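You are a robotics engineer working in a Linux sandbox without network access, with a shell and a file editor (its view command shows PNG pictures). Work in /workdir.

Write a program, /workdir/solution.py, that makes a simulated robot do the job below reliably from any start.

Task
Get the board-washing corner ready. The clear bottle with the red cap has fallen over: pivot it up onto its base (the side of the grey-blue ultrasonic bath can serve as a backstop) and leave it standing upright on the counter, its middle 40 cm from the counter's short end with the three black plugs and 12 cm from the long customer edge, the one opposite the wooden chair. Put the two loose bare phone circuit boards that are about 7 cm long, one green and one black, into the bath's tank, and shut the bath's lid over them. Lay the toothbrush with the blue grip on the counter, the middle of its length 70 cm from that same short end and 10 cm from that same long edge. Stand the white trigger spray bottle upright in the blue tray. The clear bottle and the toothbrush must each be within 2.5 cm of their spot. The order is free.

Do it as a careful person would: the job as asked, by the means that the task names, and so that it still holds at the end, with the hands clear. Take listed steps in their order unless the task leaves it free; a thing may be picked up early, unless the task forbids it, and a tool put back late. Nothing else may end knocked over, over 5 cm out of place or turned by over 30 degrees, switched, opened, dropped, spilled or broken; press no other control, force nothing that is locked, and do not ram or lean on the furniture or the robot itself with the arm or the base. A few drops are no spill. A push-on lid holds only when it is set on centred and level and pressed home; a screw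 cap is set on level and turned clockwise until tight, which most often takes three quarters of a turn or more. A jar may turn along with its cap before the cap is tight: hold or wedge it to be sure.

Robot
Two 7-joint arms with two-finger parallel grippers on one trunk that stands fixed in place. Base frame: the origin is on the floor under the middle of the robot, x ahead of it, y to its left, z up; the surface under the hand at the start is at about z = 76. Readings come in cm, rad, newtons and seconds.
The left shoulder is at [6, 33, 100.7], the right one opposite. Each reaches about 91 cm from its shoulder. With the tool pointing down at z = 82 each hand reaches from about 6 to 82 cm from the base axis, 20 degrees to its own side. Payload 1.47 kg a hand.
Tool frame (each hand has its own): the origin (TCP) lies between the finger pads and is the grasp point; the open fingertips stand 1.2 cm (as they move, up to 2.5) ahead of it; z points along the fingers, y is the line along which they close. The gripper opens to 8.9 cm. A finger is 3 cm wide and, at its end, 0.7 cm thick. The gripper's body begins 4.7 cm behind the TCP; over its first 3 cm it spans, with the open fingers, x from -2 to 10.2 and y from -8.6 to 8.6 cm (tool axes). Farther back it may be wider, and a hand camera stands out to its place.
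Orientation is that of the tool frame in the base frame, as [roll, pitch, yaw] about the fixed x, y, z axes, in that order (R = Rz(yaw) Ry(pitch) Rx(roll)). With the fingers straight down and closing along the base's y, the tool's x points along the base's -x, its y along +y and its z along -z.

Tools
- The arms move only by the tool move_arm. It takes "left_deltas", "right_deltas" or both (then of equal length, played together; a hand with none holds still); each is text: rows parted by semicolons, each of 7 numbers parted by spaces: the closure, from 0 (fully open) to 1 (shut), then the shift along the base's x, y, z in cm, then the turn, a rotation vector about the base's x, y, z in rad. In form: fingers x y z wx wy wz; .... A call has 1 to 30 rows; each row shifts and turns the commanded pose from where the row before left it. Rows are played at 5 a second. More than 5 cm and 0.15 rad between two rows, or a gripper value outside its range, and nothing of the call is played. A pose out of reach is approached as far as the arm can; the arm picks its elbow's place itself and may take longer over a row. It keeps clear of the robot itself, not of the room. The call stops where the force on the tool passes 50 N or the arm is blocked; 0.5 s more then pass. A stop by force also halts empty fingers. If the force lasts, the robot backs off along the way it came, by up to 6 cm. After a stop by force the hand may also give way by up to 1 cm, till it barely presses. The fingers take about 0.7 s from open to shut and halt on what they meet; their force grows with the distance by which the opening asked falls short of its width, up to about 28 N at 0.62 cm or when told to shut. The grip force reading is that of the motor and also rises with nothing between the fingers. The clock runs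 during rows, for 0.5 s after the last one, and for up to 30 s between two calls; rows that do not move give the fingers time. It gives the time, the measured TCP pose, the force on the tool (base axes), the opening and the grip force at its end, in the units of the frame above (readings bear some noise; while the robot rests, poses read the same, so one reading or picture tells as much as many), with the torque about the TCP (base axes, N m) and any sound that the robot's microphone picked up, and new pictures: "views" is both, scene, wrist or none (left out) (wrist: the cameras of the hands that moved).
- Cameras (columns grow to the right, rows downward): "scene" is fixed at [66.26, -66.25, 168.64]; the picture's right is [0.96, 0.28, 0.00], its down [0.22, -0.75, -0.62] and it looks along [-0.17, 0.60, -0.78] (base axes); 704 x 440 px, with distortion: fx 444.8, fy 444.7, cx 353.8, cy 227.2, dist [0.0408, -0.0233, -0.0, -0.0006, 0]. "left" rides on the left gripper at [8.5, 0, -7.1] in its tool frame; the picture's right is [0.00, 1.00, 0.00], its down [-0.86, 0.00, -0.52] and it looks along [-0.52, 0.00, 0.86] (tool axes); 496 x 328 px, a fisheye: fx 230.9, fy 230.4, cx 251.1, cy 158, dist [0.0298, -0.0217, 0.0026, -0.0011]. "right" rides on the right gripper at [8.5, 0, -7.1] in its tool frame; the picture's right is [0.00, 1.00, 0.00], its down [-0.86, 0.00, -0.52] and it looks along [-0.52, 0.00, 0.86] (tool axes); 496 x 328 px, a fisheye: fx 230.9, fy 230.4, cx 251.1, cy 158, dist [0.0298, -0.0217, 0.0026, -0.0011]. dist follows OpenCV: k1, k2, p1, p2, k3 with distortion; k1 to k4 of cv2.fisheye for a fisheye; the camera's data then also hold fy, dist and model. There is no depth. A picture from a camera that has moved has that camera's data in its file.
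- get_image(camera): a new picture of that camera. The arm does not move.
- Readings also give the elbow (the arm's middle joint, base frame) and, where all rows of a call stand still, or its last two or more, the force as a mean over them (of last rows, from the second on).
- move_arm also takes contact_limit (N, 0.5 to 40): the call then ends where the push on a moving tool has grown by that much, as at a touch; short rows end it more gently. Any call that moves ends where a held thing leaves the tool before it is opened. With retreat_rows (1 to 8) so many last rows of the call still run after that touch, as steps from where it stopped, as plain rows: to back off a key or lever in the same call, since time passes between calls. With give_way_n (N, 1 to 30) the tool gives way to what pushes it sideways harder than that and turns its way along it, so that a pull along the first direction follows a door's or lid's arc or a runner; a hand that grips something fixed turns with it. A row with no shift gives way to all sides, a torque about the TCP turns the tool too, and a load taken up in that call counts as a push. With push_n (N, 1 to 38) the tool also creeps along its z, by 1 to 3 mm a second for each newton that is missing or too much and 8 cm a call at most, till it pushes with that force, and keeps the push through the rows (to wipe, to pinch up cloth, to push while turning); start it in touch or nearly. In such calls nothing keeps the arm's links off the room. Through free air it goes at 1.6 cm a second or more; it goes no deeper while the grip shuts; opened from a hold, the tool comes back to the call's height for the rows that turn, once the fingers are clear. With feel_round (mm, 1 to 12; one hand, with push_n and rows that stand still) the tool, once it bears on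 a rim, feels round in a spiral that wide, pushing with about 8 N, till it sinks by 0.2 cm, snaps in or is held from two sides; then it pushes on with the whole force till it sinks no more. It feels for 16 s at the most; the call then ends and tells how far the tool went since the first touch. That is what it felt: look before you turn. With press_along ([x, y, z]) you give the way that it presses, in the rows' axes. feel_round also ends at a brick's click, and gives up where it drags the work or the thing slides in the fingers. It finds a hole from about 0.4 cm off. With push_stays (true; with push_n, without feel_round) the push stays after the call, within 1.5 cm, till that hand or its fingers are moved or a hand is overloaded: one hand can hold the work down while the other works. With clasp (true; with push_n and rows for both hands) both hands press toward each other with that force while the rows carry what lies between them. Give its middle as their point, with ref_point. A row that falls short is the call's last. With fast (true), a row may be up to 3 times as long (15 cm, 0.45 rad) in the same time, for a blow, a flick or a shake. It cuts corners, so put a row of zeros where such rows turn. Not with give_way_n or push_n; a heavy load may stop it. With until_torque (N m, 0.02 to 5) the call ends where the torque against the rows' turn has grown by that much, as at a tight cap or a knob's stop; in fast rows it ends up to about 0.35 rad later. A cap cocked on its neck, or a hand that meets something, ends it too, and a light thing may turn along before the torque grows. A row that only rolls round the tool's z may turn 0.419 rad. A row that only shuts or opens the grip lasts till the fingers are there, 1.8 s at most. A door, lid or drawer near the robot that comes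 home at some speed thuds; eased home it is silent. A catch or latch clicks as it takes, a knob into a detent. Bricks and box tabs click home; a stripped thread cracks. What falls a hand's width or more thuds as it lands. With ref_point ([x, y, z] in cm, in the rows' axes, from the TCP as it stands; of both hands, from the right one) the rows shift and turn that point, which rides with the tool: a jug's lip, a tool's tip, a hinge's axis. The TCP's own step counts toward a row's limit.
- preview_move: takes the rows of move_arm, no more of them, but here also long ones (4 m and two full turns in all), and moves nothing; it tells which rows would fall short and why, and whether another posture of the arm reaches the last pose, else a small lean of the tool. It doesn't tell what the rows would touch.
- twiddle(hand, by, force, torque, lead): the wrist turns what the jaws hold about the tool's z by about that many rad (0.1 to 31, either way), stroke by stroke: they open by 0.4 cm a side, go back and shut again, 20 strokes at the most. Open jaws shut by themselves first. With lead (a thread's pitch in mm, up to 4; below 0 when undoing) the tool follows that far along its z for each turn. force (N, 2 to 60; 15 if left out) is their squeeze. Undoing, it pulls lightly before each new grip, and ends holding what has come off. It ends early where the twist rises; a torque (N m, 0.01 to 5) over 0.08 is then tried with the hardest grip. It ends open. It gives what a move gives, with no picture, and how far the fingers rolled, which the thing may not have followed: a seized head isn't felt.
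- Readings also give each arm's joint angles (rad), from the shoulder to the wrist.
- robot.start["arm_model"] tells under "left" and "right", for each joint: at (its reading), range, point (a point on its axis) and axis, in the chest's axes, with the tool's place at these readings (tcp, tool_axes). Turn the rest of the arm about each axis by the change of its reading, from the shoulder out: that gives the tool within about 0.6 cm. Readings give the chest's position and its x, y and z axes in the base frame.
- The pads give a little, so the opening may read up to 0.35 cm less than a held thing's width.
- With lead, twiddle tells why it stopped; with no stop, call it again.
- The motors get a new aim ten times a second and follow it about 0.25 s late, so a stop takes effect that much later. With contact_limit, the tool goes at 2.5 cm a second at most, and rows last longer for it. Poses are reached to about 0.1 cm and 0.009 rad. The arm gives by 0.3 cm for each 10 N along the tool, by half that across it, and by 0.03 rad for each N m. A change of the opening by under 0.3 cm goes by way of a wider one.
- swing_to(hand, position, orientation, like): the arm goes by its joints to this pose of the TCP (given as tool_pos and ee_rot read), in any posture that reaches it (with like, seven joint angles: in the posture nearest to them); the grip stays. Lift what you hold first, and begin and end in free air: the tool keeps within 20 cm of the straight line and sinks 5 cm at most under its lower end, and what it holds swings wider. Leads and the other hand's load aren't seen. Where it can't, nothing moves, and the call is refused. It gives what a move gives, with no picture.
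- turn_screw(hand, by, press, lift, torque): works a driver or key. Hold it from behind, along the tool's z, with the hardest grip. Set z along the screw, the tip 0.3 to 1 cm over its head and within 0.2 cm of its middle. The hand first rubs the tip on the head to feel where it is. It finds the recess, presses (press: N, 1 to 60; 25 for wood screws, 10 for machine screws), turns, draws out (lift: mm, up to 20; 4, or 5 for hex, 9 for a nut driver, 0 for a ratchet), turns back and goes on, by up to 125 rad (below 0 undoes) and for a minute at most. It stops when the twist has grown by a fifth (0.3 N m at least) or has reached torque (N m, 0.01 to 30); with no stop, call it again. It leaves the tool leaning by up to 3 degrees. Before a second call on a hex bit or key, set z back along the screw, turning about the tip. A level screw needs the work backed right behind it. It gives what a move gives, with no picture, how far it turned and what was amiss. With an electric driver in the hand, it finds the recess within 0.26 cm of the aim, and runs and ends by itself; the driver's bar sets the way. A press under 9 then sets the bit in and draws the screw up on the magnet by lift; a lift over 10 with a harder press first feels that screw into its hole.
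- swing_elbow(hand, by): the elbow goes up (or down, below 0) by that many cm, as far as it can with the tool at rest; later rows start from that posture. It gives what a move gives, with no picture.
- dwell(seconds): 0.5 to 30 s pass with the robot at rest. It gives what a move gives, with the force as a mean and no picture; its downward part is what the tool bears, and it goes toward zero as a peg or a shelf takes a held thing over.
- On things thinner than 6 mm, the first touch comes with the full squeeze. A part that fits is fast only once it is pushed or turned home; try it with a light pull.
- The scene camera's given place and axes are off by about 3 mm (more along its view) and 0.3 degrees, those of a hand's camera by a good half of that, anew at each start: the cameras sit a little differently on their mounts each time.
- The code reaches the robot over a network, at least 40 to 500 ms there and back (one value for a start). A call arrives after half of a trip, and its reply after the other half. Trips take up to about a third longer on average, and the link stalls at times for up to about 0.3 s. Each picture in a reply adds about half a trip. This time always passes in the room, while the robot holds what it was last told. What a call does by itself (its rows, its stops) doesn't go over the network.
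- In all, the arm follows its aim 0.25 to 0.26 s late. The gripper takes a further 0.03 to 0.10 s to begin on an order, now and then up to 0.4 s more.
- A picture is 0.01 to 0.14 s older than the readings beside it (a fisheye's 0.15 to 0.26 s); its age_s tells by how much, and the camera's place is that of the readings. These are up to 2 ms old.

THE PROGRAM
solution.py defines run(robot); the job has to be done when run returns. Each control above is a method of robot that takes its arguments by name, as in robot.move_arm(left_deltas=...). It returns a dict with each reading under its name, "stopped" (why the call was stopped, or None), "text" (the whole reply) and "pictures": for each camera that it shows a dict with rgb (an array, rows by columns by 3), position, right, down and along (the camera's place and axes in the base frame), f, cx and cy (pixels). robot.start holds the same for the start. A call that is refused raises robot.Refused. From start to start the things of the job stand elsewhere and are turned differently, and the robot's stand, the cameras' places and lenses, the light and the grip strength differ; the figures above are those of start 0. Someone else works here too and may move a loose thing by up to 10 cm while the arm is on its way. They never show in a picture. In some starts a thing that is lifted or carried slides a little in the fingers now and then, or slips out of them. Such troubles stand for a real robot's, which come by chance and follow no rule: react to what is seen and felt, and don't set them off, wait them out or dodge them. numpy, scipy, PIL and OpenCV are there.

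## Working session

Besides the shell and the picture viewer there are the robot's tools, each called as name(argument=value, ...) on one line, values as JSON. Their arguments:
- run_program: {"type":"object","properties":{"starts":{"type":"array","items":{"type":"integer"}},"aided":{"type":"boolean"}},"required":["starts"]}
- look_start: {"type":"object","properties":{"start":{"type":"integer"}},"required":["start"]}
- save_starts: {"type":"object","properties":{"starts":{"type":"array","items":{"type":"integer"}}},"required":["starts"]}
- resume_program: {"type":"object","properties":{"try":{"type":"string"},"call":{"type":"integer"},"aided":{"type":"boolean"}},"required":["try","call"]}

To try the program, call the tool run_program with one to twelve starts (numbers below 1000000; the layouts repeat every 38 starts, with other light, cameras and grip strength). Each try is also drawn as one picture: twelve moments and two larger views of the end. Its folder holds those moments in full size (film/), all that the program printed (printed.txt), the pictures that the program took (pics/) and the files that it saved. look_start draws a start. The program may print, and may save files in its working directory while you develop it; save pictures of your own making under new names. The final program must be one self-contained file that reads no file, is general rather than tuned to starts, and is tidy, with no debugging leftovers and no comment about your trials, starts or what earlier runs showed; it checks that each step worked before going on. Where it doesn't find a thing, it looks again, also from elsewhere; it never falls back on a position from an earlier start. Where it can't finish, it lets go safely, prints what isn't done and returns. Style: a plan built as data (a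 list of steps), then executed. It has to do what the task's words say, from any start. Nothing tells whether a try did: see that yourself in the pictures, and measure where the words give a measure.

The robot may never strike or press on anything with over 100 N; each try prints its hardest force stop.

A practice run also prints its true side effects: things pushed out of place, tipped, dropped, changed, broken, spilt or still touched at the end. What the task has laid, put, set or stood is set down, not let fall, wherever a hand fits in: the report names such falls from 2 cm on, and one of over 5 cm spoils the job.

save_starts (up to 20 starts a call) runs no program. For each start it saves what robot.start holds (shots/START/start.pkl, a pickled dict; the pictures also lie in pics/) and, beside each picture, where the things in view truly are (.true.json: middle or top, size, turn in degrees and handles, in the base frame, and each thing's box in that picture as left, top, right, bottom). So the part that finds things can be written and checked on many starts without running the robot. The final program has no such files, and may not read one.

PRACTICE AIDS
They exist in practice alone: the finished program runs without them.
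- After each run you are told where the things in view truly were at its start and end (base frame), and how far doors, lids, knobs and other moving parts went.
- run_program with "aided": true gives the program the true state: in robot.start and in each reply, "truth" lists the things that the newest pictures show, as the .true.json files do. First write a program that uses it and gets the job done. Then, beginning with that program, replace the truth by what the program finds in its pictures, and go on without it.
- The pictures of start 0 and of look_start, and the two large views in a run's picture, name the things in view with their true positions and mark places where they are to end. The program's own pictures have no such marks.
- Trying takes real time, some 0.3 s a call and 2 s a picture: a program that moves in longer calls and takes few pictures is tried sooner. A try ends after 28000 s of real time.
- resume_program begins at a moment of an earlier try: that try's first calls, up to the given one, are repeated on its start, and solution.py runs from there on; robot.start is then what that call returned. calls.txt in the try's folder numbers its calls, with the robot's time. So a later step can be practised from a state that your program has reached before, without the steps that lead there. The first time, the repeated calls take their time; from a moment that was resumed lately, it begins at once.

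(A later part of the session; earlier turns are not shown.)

```bash
cd /workdir; cat src/10_geometry* src/20_shapes* src/30_planning*
```

```text
"""Get the board-washing corner ready.

PLAN, at the end of the file, lists the steps. Each step finds its thing in the pictures, searches
for a way that the arm can follow clear of everything else, looks again from close by, acts, and
checks the result. Lengths are in cm and angles in degrees unless a name says otherwise.
"""
import heapq
from collections import defaultdict
from contextlib import suppress
from dataclasses import dataclass, field
from functools import cache, partial
from itertools import product
from operator import attrgetter, itemgetter
from typing import Callable, NamedTuple

import cv2
import numpy as np
from scipy.spatial.transform import Rotation

# ------------------------------------------------------------------------------------ geometry

X, Y, UP = np.eye(3)
TOP = 76.0                                  # height of the counter
HANDS = ("left", "right")


class Trouble(Exception):
    """A step can't go on as planned."""


def unit(vector):
    return vector / np.linalg.norm(vector, axis=-1, keepdims=True)


def turn(axis, degrees):
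    return Rotation.from_rotvec(np.radians(degrees) * np.asarray(axis, float)).as_matrix()


def heading(vector):
    return np.degrees(np.arctan2(vector[1], vector[0]))


def wrapped(degrees):
    return (degrees + 180) % 360 - 180


def apart(a, b):
    """Level distance between points."""
    return np.linalg.norm((np.asarray(a) - b)[..., :2], axis=-1)


class Pose(NamedTuple):
    p: np.ndarray
    R: np.ndarray

    @property
    def yaw(self):
        return heading(self.R[:, 0])

    def at(self, local):
        return self.p + np.asarray(local, float) @ self.R.T

    def local(self, points):
        return (np.asarray(points, float) - self.p) @ self.R

    def times(self, other):
        return Pose(self.at(other.p), self.R @ other.R)

    def inverse(self):
        return Pose(-self.p @ self.R, self.R.T)

    def shifted(self, shift):
        return Pose(self.p + shift, self.R)

    def raised(self, by):
        return self.shifted(by * UP)

    def backed(self, by):
        return self.shifted(-by * self.R[:, 2])

    def offset(self, other):
        """Shift and rotation vector (rad) that lead from this pose to the other."""
        return other.p - self.p, Rotation.from_matrix(other.R @ self.R.T).as_rotvec()

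    def toward(self, other, part):
        shift, spin = self.offset(other)
        return Pose(self.p + part * shift, Rotation.from_rotvec(part * spin).as_matrix() @ self.R)

    def near(self, other, cm, degrees):
        shift, spin = self.offset(other)
        return np.linalg.norm(shift) < cm and np.linalg.norm(spin) < np.radians(degrees)


def level(point, yaw=0.0):
    """The pose of a thing that rests on the counter under the point."""
    return Pose(np.array([point[0], point[1], TOP]), turn(UP, yaw))


def downward(yaw, pitch=0.0, roll=0.0):
    """Tool axes with the camera side toward yaw; pitch leans the fingertips toward that side."""
    return turn(UP, yaw) @ turn(X, roll) @ turn(Y, -pitch) @ np.diag([1.0, -1.0, -1.0])


def between(poses, step, step_rad):
    """Positions and axes along the straight lines through the poses, without the first."""
    points, axes = [], []
    for a, b in zip(poses, poses[1:]):
        shift, spin = a.offset(b)
        count = int(max(np.linalg.norm(shift) / step, np.linalg.norm(spin) / step_rad)) + 1
        part = np.arange(1, count + 1)[:, None] / count
        points.append(a.p + part * shift)
        axes.append(Rotation.from_rotvec(part * spin).as_matrix() @ a.R)
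    return np.concatenate(points), np.concatenate(axes)


# -------------------------------------------------------------------------------------- shapes
# A shape is a list of rounded boxes (middle, half sizes of the core, radius) in a thing's frame.
# The counter's frame starts at the corner of the customer edge and the end with the plugs; its x
# leads away from the customer edge and its y off the end, so the counter lies at y < 0.

BOTTLE_SPOT = (12.0, -40.0, 0.0)
BRUSH_SPOT = (10.0, -70.0, 0.0)
BOARDS = ("green board", "black board")

CAP_HEIGHT = 19.05                          # of the cap's middle over the bottle's base
BOTTLE_RADIUS = 3.25
HEEL = 0.8                                  # rounding of the edge of the bottle's base
BOARD_LENGTH = 7.2
TANK_FLOOR = 5.3
HINGE = np.array([-5.2, 0.0, 10.1])         # the lid's, in the bath's frame
LID_OPEN = 100.0
LID_SKIN = 0.3                              # the lid's outer face over its hinge
TRAY_FLOOR, TRAY_RIM = 0.35, 1.6
SHOULDERS = np.array([[6, 33, 100.7], [6, -33, 100.7]])
HEAD_UNDERSIDE = 23.3                       # of the sprayer, over its base


def block(low, high):
    low, high = np.array(low, float), np.array(high, float)
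    return (low + high) / 2, (high - low) / 2, 0.0


def rod(low, high, radius):
    return *block(low, high)[:2], radius


def ball(middle, radius):
    return rod(middle, middle, radius)


def rim(x, y, thickness, height):
    """Four walls round the origin."""
    return [block((-x, -y, 0), (thickness - x, y, height)), block((x - thickness, -y, 0), (x, y, height)),
            block((-x, -y, 0), (x, thickness - y, height)), block((-x, y - thickness, 0), (x, y, height))]


SHAPES = {
    "counter": [block((0, -160, -30), (80, 0, 0))],
    "clutter": [block((28.6, -160, 0), (80, -46, 2.5))],            # small things lying about
    "fixtures": [block((26.4, -5.1, 0), (60, 0, 16.3)),             # socket board
                 block((24.9, -4.7, 0), (26.4, -0.8, 0.6)),         # its foot
                 block((27.6, -6.2, 5), (59, -5, 15)),              # sockets
                 block((29, -9, 7), (55, -5, 14)),                  # plugs
                 block((31, -24, 0), (34, -4, 4)),                  # cord
                 block((48.5, -39, 0), (60, -15, 9.5)),             # warmer
                 block((42, -104, 0), (66, -86, 9)),                # soldering stand
                 block((26, -160, 0), (60, -136, 14)),              # meter and its stand
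                 block((-60, -165, 0), (80, -160, 120))],           # wall
    "bath": [*rim(5.2, 7.8, 1.5, 9.8), block((-5.2, -7.8, 0), (5.2, 7.8, 3)), block((-5.2, -13.6, 0), (5.2, -7.8, 7.4))],
    "lid": [block((0, -7.8, -0.2), (10.4, 7.8, 0.3)), block((8.3, -2.9, 0), (9.3, 2.9, 2.6))],
    "bottle": [rod((-1, -1, 2.3), (1, 1, 9.5), 2.2), ball((0, 0, 12.8), 2.9),
               rod((0, 0, 15.5), (0, 0, 18.8), 1.9)],
    "board": [block((-3.6, -2.2, 0), (3.6, 2.2, 0.3))],
    "brush": [rod((-8.8, 0, 0.8), (8.8, 0, 0.8), 0.8)],
    "tray": [*rim(8, 5, 0.5, TRAY_RIM), block((-8, -5, 0), (8, 5, TRAY_FLOOR))],
    "sprayer": [rod((-2.8, -0.6, 2.3), (2.8, 0.6, 11), 2.3), rod((-1, 0, 15), (1, 0, 15), 2.4),
                rod((0, 0, 17), (0, 0, 22), 1.6), rod((-5, -0.4, 23.6), (3, 0.4, 26), 1.0),
                rod((-4.2, 0, 20.2), (-4.2, 0, 23), 0.7)],
    "robot": [block((-15, -48, 66), (17, 48, 75)), rod((-12, 0, 75), (-12, 0, 200), 4),
              *(rod(shoulder - 25 * UP, shoulder, 6.5) for shoulder in SHOULDERS)],
}
SHAPES.update(dict.fromkeys(BOARDS, SHAPES["board"]))

WIDEST = 8.9
PAD_RADIUS = 0.38
LENS = np.array([8.5, 0, -7.1])             # the hand's camera in the tool frame
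CLEAR_RAY = np.array([-0.39, 0, 0.92])      # a line of sight that passes the fingers
PALM = [rod((-1.1, -4.2, -9.3), (2.0, 4.2, -5.7), 1.0), rod((-1.1, -2.2, -13.5), (1.3, 2.2, -11.5), 2.6),
        rod((0, 0, -23), (0, 0, -17), 4.4), rod((-5.35, -1.7, -11.65), (-5.35, 1.7, -8.65), 0.35),
        ball((9.3, 0, -8.3), 1.9), ball((7, 0, -10.2), 0.9), ball((5.3, 0, -11.4), 0.9)]


def spheres(shape, pose=None):
    """Rows of x, y, z, radius that fill the shape."""
    rows = []
    for middle, half, radius in shape:
        ticks = [np.linspace(-h, h, int(np.ceil(h / 1.25)) + 1) for h in half]
        rows += [(*(middle + offset), radius) for offset in product(*ticks)]
    rows = np.array(rows)
    if pose is not None:
        rows[:, :3] = pose.at(rows[:, :3])
    return rows


def fingertip(opening):
    """How far the fingertips stand ahead of the TCP."""
    return np.interp(opening, [0, 1.8, 3.6, 4.9, 6.2, 7.6, 8.9], [2.45, 2.5, 2.44, 2.3, 2.08, 1.71, 1.24])


def mirrored(rows):
    return np.vstack([rows, rows * [1, -1, 1, 1]])


@cache
def finger_spheres(opening):
    y, z = opening / 2, fingertip(opening)
    return mirrored(spheres([rod((-1.17, y + PAD_RADIUS, z - 3.7), (1.17, y + PAD_RADIUS, z - PAD_RADIUS), PAD_RADIUS),
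                             rod((-0.6, y + 0.85, z - 3.4), (0.6, y + 0.85, z - 1.4), 0.42)]))


@cache
def palm_spheres(opening):
    y, z = opening / 2, fingertip(opening)
    links = [rod((-0.7, y + 0.7, z - 4.7), (0.7, y + 0.7, z - 4.7), 0.8),
             rod((-0.5, y + 2.0, z - 6.2), (0.5, y + 2.0, z - 6.2), 0.85),
             ball((0, y + 3.3, z - 8.0), 0.95), ball((0, y / 2 + 4.2, z / 2 - 8.5), 0.9)]
    return np.vstack([mirrored(spheres(links)), spheres(PALM)])


def underside(rows, axes):
    """Height of the lowest point of spheres in the tool frame, over the TCP."""
    return np.min(rows[:, :3] @ axes[2] - rows[:, 3])


def resting(point, axes, opening):
    """The tool pose whose fingertips stand astride the point, their lowest corner at its height."""
    corner = np.array([-1.17 * np.tanh(15 * axes[2, 0]), 0, fingertip(opening) - PAD_RADIUS])
    place = point - axes @ corner
    place[2] = point[2] - underside(finger_spheres(opening), axes)
    return Pose(place, axes)


def lid_pose(bath, degrees):
    return bath.times(Pose(HINGE, turn(Y, -degrees)))


class Solids:
    """The shapes of things at their poses, ready for distance queries."""

    def __init__(self, poses):
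        boxes = [(name, pose, *box) for name, pose in poses.items() for box in SHAPES[name]]
        self.names = np.array([box[0] for box in boxes])
        self.axes = np.array([pose.R for _, pose, *_ in boxes])
        self.middles = np.array([pose.at(middle) for _, pose, middle, *_ in boxes])
        self.halves = np.array([box[3] for box in boxes])
        self.radii = np.array([box[4] for box in boxes])

    def gaps(self, points, without=(), within=12.0):
        """Distance from each point to the nearest solid, at most `within`."""
        flat = points.reshape(-1, 3)
        extents = np.einsum("mij,mj->mi", np.abs(self.axes), self.halves) + self.radii[:, None] + within
        close = ((self.middles + extents > flat.min(0)) & (self.middles - extents < flat.max(0))).all(1)
        least = np.full(len(flat), within)
        for i in np.flatnonzero(close & ~np.isin(self.names, without)):
            x, y, z = np.abs(self.axes[i].T @ (flat - self.middles[i]).T) - self.halves[i][:, None]
            outside = np.sqrt(np.maximum(x, 0) ** 2 + np.maximum(y, 0) ** 2 + np.maximum(z, 0) ** 2)
            inside = np.minimum(np.maximum(np.maximum(x, y), z), 0)
            least = np.minimum(least, outside + inside - self.radii[i])
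        return least.reshape(points.shape[:-1])

    def clearance(self, rows, points, axes, without):
        """Least distance of spheres in the tool frame as the tool runs through the poses."""
        middles = points[:, None] + rows[:, :3] @ axes.transpose(0, 2, 1)
        return np.min(self.gaps(middles, without, within=8.0) - rows[:, 3])


# ------------------------------------------------------------------------------------ planning

SAFE_HEIGHT = TOP + 38.0                    # the TCP clears everything on the counter here
LEAST_GAP = 0.15


class Arm:
    """Kinematics of one arm, for many postures at once."""

    def __init__(self, model, chest):
        self.zero = np.array(model["at"])
        self.low, self.high = np.array(model["range"]).T
        self.points = chest.at(model["point"])
        self.axes = unit(np.array(model["axis"]) @ chest.R.T)
        self.tool = chest.times(Pose(np.array(model["tcp"]), np.array(model["tool_axes"]).T))
        self.cross = np.array([np.cross(np.eye(3), axis) for axis in self.axes])
        self.shoulder, elbow, wrist = self.points[[0, 3, 4]]
        self.span = np.linalg.norm(elbow - self.shoulder) + np.linalg.norm(wrist - elbow)
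        self.wrist = self.tool.local(wrist)

    def forward(self, joints):
        """TCP, tool axes, and a point and the axis of each joint."""
        angle = (joints - self.zero)[..., None, None]
        turns = np.eye(3) + np.sin(angle) * self.cross + (1 - np.cos(angle)) * (self.cross @ self.cross)
        R, shift = np.tile(np.eye(3), (len(joints), 1, 1)), 0.0
        points, axes = np.empty((2, len(joints), 7, 3))
        for j in range(7):
            points[:, j], axes[:, j] = R @ self.points[j] + shift, R @ self.axes[j]
            R = R @ turns[:, j]
            shift = points[:, j] - R @ self.points[j]
        return R @ self.tool.p + shift, R @ self.tool.R, points, axes

    def solve(self, joints, point, tool_axes, rounds):
        """Least joint motion toward a pose, as the arm itself makes it; also tells which arrived."""
        for _ in range(rounds):
            tcp, R, points, axes = self.forward(joints)
            spin = Rotation.from_matrix(tool_axes @ R.transpose(0, 2, 1)).as_rotvec()
            error = np.hstack([(point - tcp) / 30, spin])
            J = np.concatenate([np.cross(axes, tcp[:, None] - points) / 30, axes], 2)
            step = (J @ np.linalg.solve(J.transpose(0, 2, 1) @ J + 3e-4 * np.eye(6), error[..., None]))[..., 0]
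            joints = joints + step / np.maximum(1, np.abs(step).max(1, keepdims=True) / 0.4)
        return joints, np.linalg.norm(error, axis=1) < 0.005

    def reaches(self, pose):
        x, y, z = pose.local(self.shoulder)
        return np.hypot(np.hypot(x, y) - np.hypot(*self.wrist[:2]), z - self.wrist[2]) < self.span - 0.3

    def raised(self, pose, by):
        """The pose so much higher, with the fingertips leaning outward as far as the reach needs."""
        axis = unit(np.cross(pose.p - self.shoulder, UP))
        poses = [Pose(pose.p + by * UP, turn(axis, degrees) @ pose.R) for degrees in range(0, 40, 2)]
        return next(filter(self.reaches, poses), poses[0])

    def postures(self, pose):
        """Elbow-up postures that reach the pose."""
        facing = np.radians(heading(pose.p - self.shoulder)) * self.axes[0, 2]
        seeds = np.array([[facing + swivel, 0.2, -swivel, 1.6, 0, 1.3, roll]
                          for swivel in (-0.9, 0, 0.9) for roll in (-2.1, 0, 2.1)])
        joints, arrived = self.solve(seeds, pose.p, pose.R, 20)
        return (joints[arrived] + np.pi) % (2 * np.pi) - np.pi

    def comfort(self, joints, solids, without, cramped):
        """Above zero where a posture is usable, and higher the more room it leaves."""
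        margin, most_folded, least_bent = (0.1, 2.92, -1.0) if cramped else (0.2, 2.68, 0.35)
        to_limit = np.minimum(joints - self.low, self.high - joints).min(1) - margin
        elbow = np.minimum(joints[:, 3] - 0.62, most_folded - joints[:, 3]) * 4
        wrist = np.minimum(joints[:, 5] - least_bent, 2.75 - joints[:, 5]) * 2
        points = self.forward(joints)[2]
        forearm = np.linspace(points[:, 3], points[:, 4], 8)[1:]
        room = (solids.gaps(forearm, without).min(0) - 7) / 5
        elbow_up = (points[:, 3, 2] - self.shoulder[2] + 2) / 25
        return np.min([to_limit, elbow, wrist, room, elbow_up], axis=0)

    def above(self, pose):
        """A pose at the safe height near this one, from which the arm can swing."""
        out = (pose.p - self.shoulder) * [1, 1, 0]
        place = self.shoulder + unit(out) * np.clip(np.linalg.norm(out), 30, 52)
        lean = np.cross(pose.R[:, 2], -UP)
        upright = Rotation.from_rotvec(lean * max(0, 1 - 0.3 / (np.linalg.norm(lean) + 1e-9))).as_matrix()
        return Pose(np.array([place[0], place[1], SAFE_HEIGHT]), upright @ pose.R)


@dataclass
class Leg:
    """A stretch of motion in straight lines through poses."""
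    poses: list
    opening: float
    touches: tuple = ()                     # things that the fingers and the load may touch
    carries: str = ""                       # the thing in the hand
    load: np.ndarray = None                 # its spheres in the tool frame
    room: float = 1.5                       # clearance wished for
    grip: tuple = None                      # how the fingers shut at its end
    held: Pose = None                       # the thing's pose in the tool frame after that
    onward: Callable = None                 # the ways to go on from a pose with the thing held

    def clearance(self, start, solids):
        points, axes = between([start, *self.poses], 1.5, 0.1)
        front = finger_spheres(self.opening)
        if self.load is not None:
            front = np.vstack([front, self.load])
        return min(solids.clearance(front, points, axes, (self.carries, "counter", *self.touches)),
                   solids.clearance(palm_spheres(self.opening), points, axes, (self.carries,)))


@dataclass
class Option:
    """One way to do a stage of a step; `then` yields the ways to do the next stage."""
    cost: float
    legs: dict
    then: Callable = None

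    @property
    def poses(self):
        return [pose for leg in self.legs.values() for pose in leg.poses]


@dataclass
class Route:
    """Track of postures through some legs; each row of the arrays is one way to begin."""
    joints: np.ndarray
    comfort: np.ndarray
    first: np.ndarray                       # the posture to swing to, or NaN to go on from here
    legs: dict = field(default_factory=dict)
    hand: str = ""

    def extended(self, arm, poses, rate):
        joints, comfort, trail = self.joints, self.comfort, []
        if not len(joints):
            return self
        for point, axes in zip(*between(poses, 4.0, 0.2)):
            after, arrived = arm.solve(joints, point, axes, 4)
            comfort = np.where(arrived & (np.abs(after - joints).max(1) < 0.7), comfort, -1)
            joints = after
            trail.append(after)
            if comfort.max() < 0:
                break
        comfort = np.minimum(comfort, rate(np.vstack(trail)).reshape(len(trail), -1).min(0))
        usable = comfort > 0
        return Route(joints[usable], comfort[usable], self.first[usable], self.legs, self.hand)

    @property
    def poses(self):
        return [pose for leg in self.legs.values() for pose in leg.poses]

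    @property
    def swing(self):
        """The posture to swing to first, or None if the arm can go on from where it is."""
        direct = np.isnan(self.first[:, 0])
        twisted = np.abs(np.nan_to_num(self.first[:, 2]))
        best = np.argmax(np.minimum(self.comfort, 0.6) + 0.45 * direct - 0.1 * twisted)
        return None if direct[best] else self.first[best]


class Planner:
    """Searches options, cheapest first, for one that an arm can follow clear of everything."""

    def __init__(self, arms, poses, joints, solids, approve=lambda route: True):
        self.arms, self.poses, self.joints, self.solids, self.approve = arms, poses, joints, solids, approve
        self.effort = 0                     # tracks that may still be tried
        self.cramped = False                # whether postures near the joints' ends will do

    def fresh(self, options, avoid=()):
        """A route for either hand, which may begin with a swing; `avoid` holds hands with first poses."""
        entries = [(self.strain(hand, option.poses[0]), hand, option) for option in options for hand in HANDS
                   if not any(hand == other and option.poses[0].near(pose, 2.5, 10) for other, pose in avoid)]
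        return self.search(lambda: self.cheapest(entries, self.lead_in))

    def onward(self, options, hand):
        """A route that goes straight on from where the hand is."""
        options = list(options)
        return self.search(lambda: self.follow_up(options, self.here(hand), self.poses[hand]))

    def search(self, plan):
        for cramped in (False, True):
            self.cramped, self.effort = cramped, 600
            if route := plan():
                return route
        return None

    def track(self, route, poses, carried=()):
        arm = self.arms[route.hand]
        return route.extended(arm, poses, lambda joints: arm.comfort(joints, self.solids, carried, self.cramped))

    def follow_up(self, options, route, end):
        return self.cheapest([(0, route.hand, option) for option in options], lambda *_: route, end)

    def here(self, hand):
        return Route(self.joints[hand][None], np.ones(1), np.full((1, 7), np.nan), hand=hand)

    def strain(self, hand, start):
        """Favours the nearer arm, and a way that begins where the hand already is."""
        return 0.1 * abs(apart(start.p, self.arms[hand].shoulder) - 45) - 1.5 * start.near(self.poses[hand], 12, 25)

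    def lead_in(self, hand, option):
        """The ways to reach the option's first pose: straight from here, or from a swing above it."""
        arm, leg = self.arms[hand], option.legs["look"]
        start, high = leg.poses[0], arm.above(leg.poses[0])
        postures = arm.postures(high)
        swung = Route(postures, np.ones(len(postures)), postures, hand=hand)
        ways = [(self.here(hand), self.poses[hand]), (swung, high)]
        needed = min(2.5, leg.clearance(start, self.solids) - 0.5)
        routes = [self.track(route, [origin, start]) for route, origin in ways
                  if leg.clearance(origin, self.solids) > needed]
        if routes:
            return Route(*(np.concatenate([getattr(route, name) for route in routes])
                           for name in ("joints", "comfort", "first")), hand=hand)
        return None

    def penalty(self, option, start):
        """The cost of passing close to things, or None if the option would touch one."""
        total = 0.0
        for leg in option.legs.values():
            gap = leg.clearance(start, self.solids)
            if gap < LEAST_GAP:
                return None
            total += 6 * max(0, leg.room - gap)
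            start = leg.poses[-1]
        return total

    def cheapest(self, entries, begin, end=None):
        queue = [(extra + option.cost, i, False, hand, option) for i, (extra, hand, option) in enumerate(entries)]
        heapq.heapify(queue)
        while queue and self.effort > 0:
            cost, i, weighed, hand, option = heapq.heappop(queue)
            arm, poses = self.arms[hand], option.poses
            start = poses[0] if end is None else end
            if not weighed:
                penalty = self.penalty(option, start) if all(map(arm.reaches, poses)) else None
                if penalty is not None:
                    heapq.heappush(queue, (cost + penalty, i, True, hand, option))
                continue
            self.effort -= 1
            route = begin(hand, option)
            carried = tuple(leg.carries for leg in option.legs.values())
            route = route and self.track(route, [start, *poses], carried)
            if not route or not len(route.joints):
                continue
            route.legs = {**route.legs, **option.legs}
            if option.then:
                route = self.follow_up(option.then(), route, poses[-1])
            elif not self.approve(route):
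                route, self.effort = None, self.effort - 60
            if route:
                return route
        return None
```

```bash
cd /workdir; cat src/35_options* src/40_rig*
```

```text
# ------------------------------------------------------------------------- ways to do each step


class Grip(NamedTuple):
    opening: float                          # while the fingers come and go
    width: float                            # of the thing between them
    footing: float = 0.0                    # the fingertips first feel for the counter, or what lies this high on it,
    press: float = 0.0                      # and stay pressed to it by this much
    weight: float = 0.0                     # N, of a thing that is heavy enough to be felt


BRUSH_GRIP = Grip(3.2, 1.15, 1.2, -0.1)
END_GRIP = Grip(8.55, BOARD_LENGTH, 0.55, 0.12)
SIDE_GRIP = Grip(6.0, 4.4, 0.55, 0.08)
CAP_GRIP = Grip(6.4, 3.45, weight=2.6)
HEAD_GRIP = Grip(6.4, 2.55, weight=8.2)
LID_OPENING = 8.45
LOOK_BACK = 9.0
HOP = 15.0                                  # a low carry rises this far before its goal
LEANS = (0, 15, -15, 30, -30)


def leaning(yaws, pitches=LEANS, rolls=(0,)):
    """Tool axes to choose from, each with its cost."""
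    return [(0.03 * abs(pitch) + 0.15 * abs(roll), downward(yaw, pitch, roll))
            for yaw, pitch, roll in product(yaws, pitches, rolls)]


def both_ways(yaw):
    return yaw, yaw + 180


def views_of(point, yaws, pitches):
    """High poses from which a hand's camera has the point in clear view; the first ones are preferred."""
    for (i, yaw), (j, pitch) in product(enumerate(yaws), enumerate(pitches)):
        axes = downward(yaw, pitch)
        ray, lens = axes @ CLEAR_RAY, axes @ LENS
        place = point - lens + ray * (SAFE_HEIGHT + lens[2] - point[2]) / ray[2]
        yield Option(0.2 * i + 0.7 * j, {"look": Leg([Pose(place, axes)], WIDEST)})


def top_views(point, counter):
    return views_of(point, counter.yaw + np.array([0, 30, -30, 70, -70]), (23, 35, 10, 48))


def side_views(sprayer):
    return views_of(sprayer.at((0, 0, 20)), sprayer.yaw + np.array([90, -90, 55, -55, 125, -125]), (55, -9))


def tank_views(bath):
    for pitch in (0, 14, 24):
        yield Option(0.05 * pitch, {"look": Leg([Pose(bath.at((0, 0, 27)), downward(bath.yaw, pitch))], WIDEST)})


def ways_up(arm, pose, opening):
    for back, rise in ((0, 0), (0, 5), (5, 0), (0, 12), (5, 8), (0, 20)):
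        poses = [arm.raised(pose.backed(back), rise), arm.above(pose)]
        yield Option(0.01 * (back + rise), {"rise": Leg(poses, opening, room=3.0)})


def way_back(name, grip, held, trail, solids):
    """The trail from its end back to where the held thing could be set down, and the pose for that."""
    way, first = [trail[-1], *map(Pose, *between(trail[::-1], 2.0, 0.1))], trail[0]
    for i, pose in enumerate(way):
        down = pose.raised(first.p[2] - pose.p[2])
        if np.allclose(pose.R[2], first.R[2], atol=0.05) and holding(name, grip, held)([down]).clearance(pose, solids) > 0.8:
            return way[:i + 1], down
    return way, first


def picks(name, thing, grip, grasps, then):
    """Take hold of a thing; `then(held, grasp)` yields what follows, given its pose in the tool frame."""
    for cost, grasp in grasps:
        held = grasp.inverse().times(thing)
        follow = partial(then, held)
        for extra, look in ((0, grasp.backed(LOOK_BACK)), (0.5, grasp.raised(LOOK_BACK))):
            legs = {"look": Leg([look], grip.opening),
                    "reach": Leg([grasp], grip.opening, (name, "clutter"), room=0.8, grip=grip, held=held, onward=follow)}
            yield Option(cost + extra, legs, partial(follow, grasp))


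def holding(name, grip, held):
    return partial(Leg, opening=grip.width, carries=name, load=spheres(SHAPES[name], held))


def puts(name, grip, goals, heights, held, start, touches=(), room=1.5, vias=((),)):
    """Carry a held thing and set it down at one of the goals.

    Its underside keeps one of the heights over the counter, and the last of them near the goal.
    """
    def at_height(pose, height):
        return pose.raised(TOP + height - pose.times(held).p[2])

    laden = holding(name, grip, held)
    for (cost, goal), via, height in product(goals, vias, heights):
        end = goal.times(held.inverse())
        lifted = at_height(start, max(height, start.times(held).p[2] - TOP))
        way = [lifted, *(lifted.shifted((point - lifted.at(held.p)) * [1, 1, 0]) for point in via)]
        if height < heights[-1]:
            near = way[-1].toward(at_height(end, height), 1 - HOP / max(HOP, apart(way[-1].p, end.p)))
            way += [near, at_height(near, heights[-1])]
        yield Option(cost + len(via) + 1.5 * (height - heights[0]) + 0.4 * np.linalg.norm(start.offset(end)[1]), {
            "lift": laden(way[:1], touches=(*BOARDS, "tray", "clutter"), room=0.3),
            "carry": laden([*way[1:], at_height(end, heights[-1])], room=min(room, 1.0)),
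            "lower": laden([end], touches=touches, room=room),
            "leave": Leg([end.raised(6)], grip.opening, touches, carries=name, room=0)})


def free_places(things, name):
    """Places on the customer side, with their distances to the nearest other thing."""
    places = things["counter"].at([(x, y, 0) for x in range(6, 23, 4) for y in range(-60, -5, 4)])
    return places, Solids(things).gaps(places + UP, ("counter", name), within=20.0)


def over_tray(things, points):
    """How many of the points lie over the tray."""
    return np.all(np.abs(things["tray"].local(points)[:, :2]) < (7.9, 4.9), axis=1).sum() if "tray" in things else 0


def brush_options(things):
    """Hold the brush at one of several places; after a slip it may lie in the tray or across its rim."""
    brush, counter = level(things["brush"].p, things["brush"].yaw), things["counter"]
    goals = [(np.hypot(*shift) * 2, level(counter.at(np.add(BRUSH_SPOT, (*shift, 0))), brush.yaw + spin))
             for spin in (0, 20, -20, 45, -45, 70, -70, 90, -90)
             for shift in ((0, 0), (-1.2, 0), (1.2, 0), (0, 1.2), (0, -1.2))]
    for rank, u in enumerate((-2.3, 1.2, -5.4, 4.3, -8.4, 7.5)):
        ends_in = over_tray(things, brush.at([(u - 2, 0, 0), (u + 2, 0, 0)]))
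        raised = brush.raised((0, TRAY_RIM + 0.3, TRAY_FLOOR + 0.3)[ends_in])
        grasps = [(cost + rank, resting(raised.at((u, 0, 0)), axes, BRUSH_GRIP.opening))
                  for cost, axes in leaning(both_ways(brush.yaw), (*LEANS, 42, -42), (0, 8, -8))]
        yield from picks("brush", raised, BRUSH_GRIP, grasps, partial(puts, "brush", BRUSH_GRIP, goals, (4.0,)))


def face_up(board):
    """The turn that tells which face of a board lies up."""
    return Pose(np.zeros(3), turn(X, 180 * (board.R[2, 2] < 0)))


def tank_puts(things, name, held, start):
    """Carry a board over the open lid, leaning the hand as far as the reach needs, and down into the tank."""
    bath, laden = things["bath"], holding(name, END_GRIP, held)
    lifted = start.raised(TOP + 23 - start.times(held).p[2])
    for (tilt, lean), x, yaw in product(((0, 0), (0, 14), (3, 17), (5, 19), (7, 21)), (0.2, 0.6, 1.0), (90, -90)):
        goal = Pose(np.array([x, 0, TANK_FLOOR + 0.04 * tilt]), turn(Y, -tilt) @ turn(UP, yaw))
        end = bath.times(goal).times(face_up(things[name])).times(held.inverse())
        over, inside = (Pose(end.p + height * UP, turn(bath.R[:, 1], -degrees) @ end.R)
                        for height, degrees in ((18.5, lean - tilt), (6, (lean - tilt) / 5)))
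        yield Option(0.05 * lean + 0.5 * x + 0.4 * np.linalg.norm(start.offset(end)[1]), {
            "lift": laden([lifted], touches=BOARDS, room=0.3),
            "carry": laden([over]),
            "lower": laden([inside, end], touches=BOARDS, room=0.8),
            "leave": Leg([inside, over], END_GRIP.opening, BOARDS, room=0)})


def end_grasp(board, axes):
    return resting(level(board.p).p + 0.6 * unit(axes[:, 0] * [1, 1, 0]), axes, END_GRIP.opening)


def tank_options(things, name):
    """Hold a board by its ends, the one grip that fits into the tank."""
    board = things[name]
    grasps = [(4 * cost, end_grasp(board, axes)) for cost, axes in leaning(both_ways(board.yaw + 90), (0, 7, -7))]
    return picks(name, board, END_GRIP, grasps, partial(tank_puts, things, name))


def roomy_places(things, name):
    """Places, with their costs, where a board could be held by its ends; the nearest and freest first."""
    solids, found = Solids(things), []
    for place, gap in zip(*free_places(things, name)):
        grasp = end_grasp(level(place), downward(things["bath"].yaw))
        room = min(gap - 4, Leg([grasp], END_GRIP.opening, carries=name).clearance(grasp.raised(23), solids))
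        cramped = 2 * max(0, 3.5 - room) + max(0, 38 - apart(SHOULDERS, place).min())
        if room > 1:
            found.append((0.05 * apart(place, things[name].p) + cramped, place))
    return sorted(found, key=itemgetter(0))


def shift_options(things, name):
    """Hold a board in any way and lay it where there is room to hold it by its ends."""
    board = things[name]
    goals = [(cost, level(place, things["bath"].yaw + spin).times(face_up(board)))
             for cost, place in roomy_places(things, name)[:4] for spin in (90, -90, 60, -60, 120, -120)]
    for grip, across, points in ((SIDE_GRIP, 0, ((-0.8, 0, 0), (-2.4, 0, 0), (0.6, 0, 0))), (END_GRIP, 90, ((0, -0.7, 0),))):
        grasps = [(2 * cost + 0.5 * rank, resting(level(board.at(point)).p, axes, grip.opening))
                  for cost, axes in leaning(both_ways(board.yaw + across), (*LEANS, 42, -42))
                  for rank, point in enumerate(points)]
        yield from picks(name, board, grip, grasps, partial(puts, name, grip, goals, (1.2,)))


def drags(name, thing, places, presses, touches):
    """Slide a thing that can't be held to one of the places, with the shut fingers pressed on top of it."""
    def slides(start):
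        laden = holding(name, Grip(0, 0), start.inverse().times(thing))
        for cost, place in places:
            end = start.shifted(place - level(thing.p).p)
            yield Option(cost, {
                "free": laden([start.toward(end, 0.25)], touches=(*touches, "bath", "bottle", "fixtures"), room=0),
                "drag": laden([end], touches=touches, room=0.5),
                "leave": Leg([end.backed(LOOK_BACK)], 0, touches, room=0)})

    for cost, start in presses:
        yield Option(cost, {"look": Leg([start.backed(LOOK_BACK)], SIDE_GRIP.opening),
                            "reach": Leg([start], 0, (name, *set(touches) - {"tray"}), room=0.8)}, partial(slides, start))


def board_drags(things, name):
    board = things[name]
    others = [things[other].p for other in BOARDS if other != name and other in things]
    points = {u: level(board.at((u, -0.3, 0))).p + 0.35 * UP for u in (-0.3, -2.2, 1.6)}
    presses = [(cost + 0.3 * abs(u) + sum(max(0, 5 - apart(point, other)) for other in others), resting(point, axes, 0))
               for u, point in points.items() for cost, axes in leaning(range(0, 360, 30), (0, 20, -20, 35, -35, 48, -48))]
    return drags(name, board, roomy_places(things, name)[:12], presses, BOARDS)


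def brush_drags(things):
    """Slide the brush lengthwise along the counter, so that one of its ends comes to lie free."""
    brush, solids = level(things["brush"].p, things["brush"].yaw), Solids(things)
    if over_tray(things, brush.at([(u, 0, 0) for u in range(-9, 10)])):
        return []
    places = [(-solids.gaps(brush.at([(2 * u, 0, 1)]), ("brush", "counter", "clutter"))[0], brush.at((u, 0, 0)))
              for u in (-5, 5)]
    presses = [(cost + 0.3 * abs(u + 3.5), resting(brush.at((u, 0, 1.45)), axes, 0))
               for u in (-3.5, -6, -1) for cost, axes in leaning(both_ways(brush.yaw))]
    return drags("brush", brush, places, presses, ("brush", "tray", "clutter"))


def on_heel(foot, yaw, degrees):
    """The bottle, its cap toward yaw, rolled up so far on the edge of its base."""
    heel = level(foot, yaw).at((-HEEL * np.radians(degrees), 0, HEEL))
    axes = turn(UP, yaw) @ turn(Y, 90 - degrees)
    return Pose(heel - axes @ (BOTTLE_RADIUS - HEEL, 0, HEEL), axes)


def pivots(things, held, grasp):
    """Pivot the bottle on the edge of its base, which slides clear of the open lid meanwhile.

    The bottle may also turn about that edge on its way up, to keep the wrist within reach.
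    """
    bottle, laden = things["bottle"], holding("bottle", CAP_GRIP, held)
    yaw = heading(bottle.R[:, 2])
    foot = level(bottle.at((0, 0, HEEL)), yaw)
    for back, aside, spin in product((0, 4, 8, 11), (0, 4, -4), (0, 45, -45, 75, -75, 100, -100)):
        arc = [on_heel(foot.at(np.array([back, aside, 0]) * min(1, degrees / 65) ** 0.7),
                       yaw + spin * (degrees / 92) ** 2, degrees) for degrees in np.linspace(0, 92, 22)[1:]]
        if min(things["counter"].local(arc[-1].p)[:2] * (1, -1)) < 6:
            continue
        on_board = sum(apart(arc[-1].p, things[name].p) < 5.5 for name in BOARDS if name in things)
        poses = [pose.times(held.inverse()) for pose in arc]
        yield Option(0.1 * back + 0.2 * abs(aside) + 0.01 * abs(spin) + on_board, {
            "raise": laden(poses[:3], touches=("bath", "tray", *BOARDS), room=0.5),
            "pivot": laden(poses[3:], touches=BOARDS),
            "leave": Leg([poses[-1].raised(7)], CAP_GRIP.opening, carries="bottle")})


def pivot_options(things):
    bottle = things["bottle"]
    cap, yaw = bottle.at((0, 0, CAP_HEIGHT)), heading(-bottle.R[:, 2])
    tools = [(0.03 * abs(slope - 66), axes) for slope in (44, 55, 66, 77, 88)
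             for axes in (downward(yaw, 90 - slope), downward(yaw + 180, slope - 90))]
    grasps = [(cost, Pose(cap, axes).backed(0.5)) for cost, axes in tools]
    return picks("bottle", bottle, CAP_GRIP, grasps, partial(pivots, things))


def bottle_options(things, places):
    """Move the standing bottle, just clear of the counter, to one of the places, each with its cost."""
    bottle, counter = things["bottle"], things["counter"]
    goals = [(cost, level(place, bottle.yaw + spin)) for cost, place in places for spin in (0, 30, -30)]
    vias = [()] + [(counter.at((x, counter.local(end)[1], 0)),) for x in (6, 13, 20) for end in (bottle.p, places[0][1])]
    grasps = [(cost, Pose(bottle.at((0, 0, CAP_HEIGHT + 0.6)), axes))
              for cost, axes in leaning(range(0, 360, 30), (0, 20, -20))]
    return picks("bottle", bottle, CAP_GRIP, grasps,
                 partial(puts, "bottle", CAP_GRIP, goals, (0.9,), room=0.5, vias=vias))


def spot_options(things):
    shifts = ((0, 0, 0), (-1.2, 0, 0), (1.2, 0, 0), (0, 1.2, 0), (0, -1.2, 0))
    return bottle_options(things, [(2 * np.linalg.norm(shift), things["counter"].at(np.add(BOTTLE_SPOT, shift)))
                                   for shift in shifts])


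def aside_options(things, boards):
    """Stand the bottle where it leaves room round the boards."""
    spot = things["counter"].at(BOTTLE_SPOT)
    places = [(0.1 * apart(place, spot) + sum(max(0, 17 - apart(place, things[name].p)) for name in boards), place)
              for place, gap in zip(*free_places(things, "bottle")) if gap > 5]
    return bottle_options(things, sorted(places, key=lambda entry: entry[0])[:8]) if places else []


def lid_options(things):
    """Push the lid along its arc with the fingertips, one on each side of its handle."""
    bath = things["bath"]
    for pitch, (yaw, side) in product((30, 22, 40, 50), ((bath.yaw, 1), (bath.yaw + 180, -1))):
        axes = downward(yaw, side * pitch)
        lids = [lid_pose(bath, degrees) for degrees in np.linspace(LID_OPEN, 0, 21)]
        arc = [lid.times(resting(np.array([7.5, 0, LID_SKIN]), lid.R.T @ axes, LID_OPENING)) for lid in lids]
        before = arc[0].shifted(2.5 * lids[0].R[:, 2])
        yield Option(0.04 * abs(pitch - 30) + (side < 0), {
            "look": Leg([before.backed(LOOK_BACK)], LID_OPENING),
            "reach": Leg([before], LID_OPENING, room=0.5),
            "push": Leg(arc, LID_OPENING, ("bath",), carries="lid"),
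            "leave": Leg([arc[-1].backed(LOOK_BACK)], LID_OPENING, ("bath",), carries="lid")})


def tray_puts(things, held, start):
    tray, counter = things["tray"], things["counter"]
    goals = [(0.1 * abs(spin) + abs(u), level(tray.at((u, 0, 0)), yaw + spin).raised(TRAY_FLOOR))
             for yaw in both_ways(tray.yaw) for spin in (0, 10, -10) for u in (0, 1, -1)]
    vias = [()] + [(counter.at((x, counter.local(end)[1], 0)),) for x in (6, 20, 30) for end in (start.p, tray.p)]
    return puts("sprayer", HEAD_GRIP, goals, (0.9, 2.3), held, start, ("tray", "clutter"), room=0.8, vias=vias)


def sprayer_options(things):
    """Hold all of its head, but not the collar, best with the camera on the side of the nozzle."""
    sprayer = things["sprayer"]
    grasps = [(3 * cost + 1.5 * (axes[:, 0] @ sprayer.R[:, 0] > 0),
               resting(sprayer.at((0, 0, HEAD_UNDERSIDE)), axes, HEAD_GRIP.width))
              for cost, axes in leaning(both_ways(sprayer.yaw))]
    return picks("sprayer", sprayer, HEAD_GRIP, grasps, partial(tray_puts, things))


# ----------------------------------------------------------------------------------- the robot


class Rig:
    """The robot, commanded by poses."""

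    def __init__(self, robot):
        self.robot, self.readings = robot, dict(robot.start)
        chest = Pose(np.array(robot.start["chest position"]), np.array(robot.start["chest axes"]).T)
        self.arms = {hand: Arm(robot.start["arm_model"][hand], chest) for hand in HANDS}
        self.opening = dict.fromkeys(HANDS, WIDEST)

    def call(self, control, **arguments):
        try:
            return getattr(self.robot, control)(**arguments)
        except self.robot.Refused as refusal:
            raise Trouble(f"{control} was refused: {refusal}") from refusal

    def read(self, hand, name):
        return np.array(self.readings[f"{hand}_{name}"], float)

    def pose(self, hand):
        return Pose(self.read(hand, "tool_pos"), Rotation.from_euler("xyz", self.read(hand, "ee_rot")).as_matrix())

    def holds(self, hand, grip):
        return abs(self.read(hand, "grip_width") - grip.width) < 0.55

    def load(self, hand):
        """The weight that the hand bears at rest."""
        return -self.play(hand, np.zeros((3, 6)))[f"{hand}_mean force"][2]

    def rows(self, hand, steps, openings):
        rows = np.column_stack([np.clip(1 - np.array(openings) / WIDEST, 0, 1), steps])
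        return {f"{hand}_deltas": "; ".join(" ".join(f"{value:.4f}" for value in row) for row in rows)}

    def play(self, hand, steps, openings=None, **options):
        """Plays rows of shift and turn, with the opening kept or given for each row."""
        openings = openings or [self.opening[hand]] * len(steps)
        self.opening[hand] = openings[-1]
        reply = self.call("move_arm", **self.rows(hand, steps, openings), **options)
        self.readings.update(reply)
        return reply

    def can_follow(self, route):
        poses = [self.pose(route.hand), *route.poses]
        steps = [np.concatenate(a.offset(b)) for a, b in zip(poses, poses[1:])]
        reply = self.call("preview_move", **self.rows(route.hand, steps, [self.opening[route.hand]] * len(steps)))
        return "would fall short" not in reply["text"]

    def move(self, hand, poses, pace=3.0, limit=None):
        """Follows straight lines through the poses; with a force limit, tells whether a touch ended it."""
        start = self.pose(hand)
        points, axes = between([start, *poses], pace, min(0.12, 0.07 * pace))
        before = np.concatenate([[start.R], axes[:-1]])
        spins = Rotation.from_matrix(axes @ before.transpose(0, 2, 1)).as_rotvec()
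        steps = np.vstack([np.hstack([np.diff(points, axis=0, prepend=[start.p]), spins]), np.zeros(6)])
        guard = {"contact_limit": limit} if limit else {}
        for first in range(0, len(steps), 30):
            stopped = self.play(hand, steps[first:first + 30], **guard)["stopped"]
            if stopped and limit and "as was asked" in stopped:
                return True
            if stopped:
                raise Trouble(f"the {hand} arm {stopped}")
        if not self.pose(hand).near(poses[-1], 1.2, 5):
            raise Trouble(f"the {hand} arm fell short of its pose")
        return False

    def swing(self, hand, pose, posture):
        angles = Rotation.from_matrix(pose.R).as_euler("xyz")
        reply = self.call("swing_to", hand=hand, position=pose.p.tolist(), orientation=angles.tolist(),
                          like=posture.tolist())
        self.readings.update(reply)
        if reply["stopped"]:
            raise Trouble(f"the {hand} arm {reply['stopped']}")

    def open(self, hand, opening):
        if abs(opening - self.opening[hand]) > 0.05:
            self.play(hand, np.zeros((2, 6)), [opening] * 2)

    def squeeze(self, hand, grip):
        """Shuts the fingers on a thing; the hand draws back as much as the fingertips advance."""
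        openings = np.linspace(self.opening[hand], grip.width, 4)
        steps = np.zeros((6, 6))
        if grip.footing:
            steps[:3, :3] = -np.diff(fingertip(openings))[:, None] * self.pose(hand).R[:, 2] + grip.press / 3 * -UP
        self.play(hand, steps, [*openings[1:], *[max(0.0, grip.width - 1.2)] * 3])

    def body(self):
        """Spheres that fill both arms and hands."""
        rows = []
        for hand, arm in self.arms.items():
            joints = arm.forward(self.read(hand, "joint angles")[None])[2][0]
            links = np.vstack([np.linspace(a, b, 10) for a, b in zip(joints[[0, 3, 4]], joints[[3, 4, 6]])])
            opening = round(float(self.read(hand, "grip_width")), 1)
            palm_edge = np.linspace((2.05, -4.2, -5.7, 1), (2.05, 4.2, -5.7, 1), 15)
            gripper = np.vstack([finger_spheres(opening), palm_spheres(opening), palm_edge])
            gripper[:, :3] = self.pose(hand).at(gripper[:, :3])
            rows += [np.column_stack([links, np.full(len(links), 7.0)]), gripper]
        return np.vstack(rows)

    def views(self):
        return [View(picture, self.body()) for picture in self.readings["pictures"].values()]

    def look(self, hand):
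        """Lets the hand come to rest and takes pictures from it and from the scene camera."""
        self.play(hand, np.zeros((2, 6)), views="both")
        return self.views()
```

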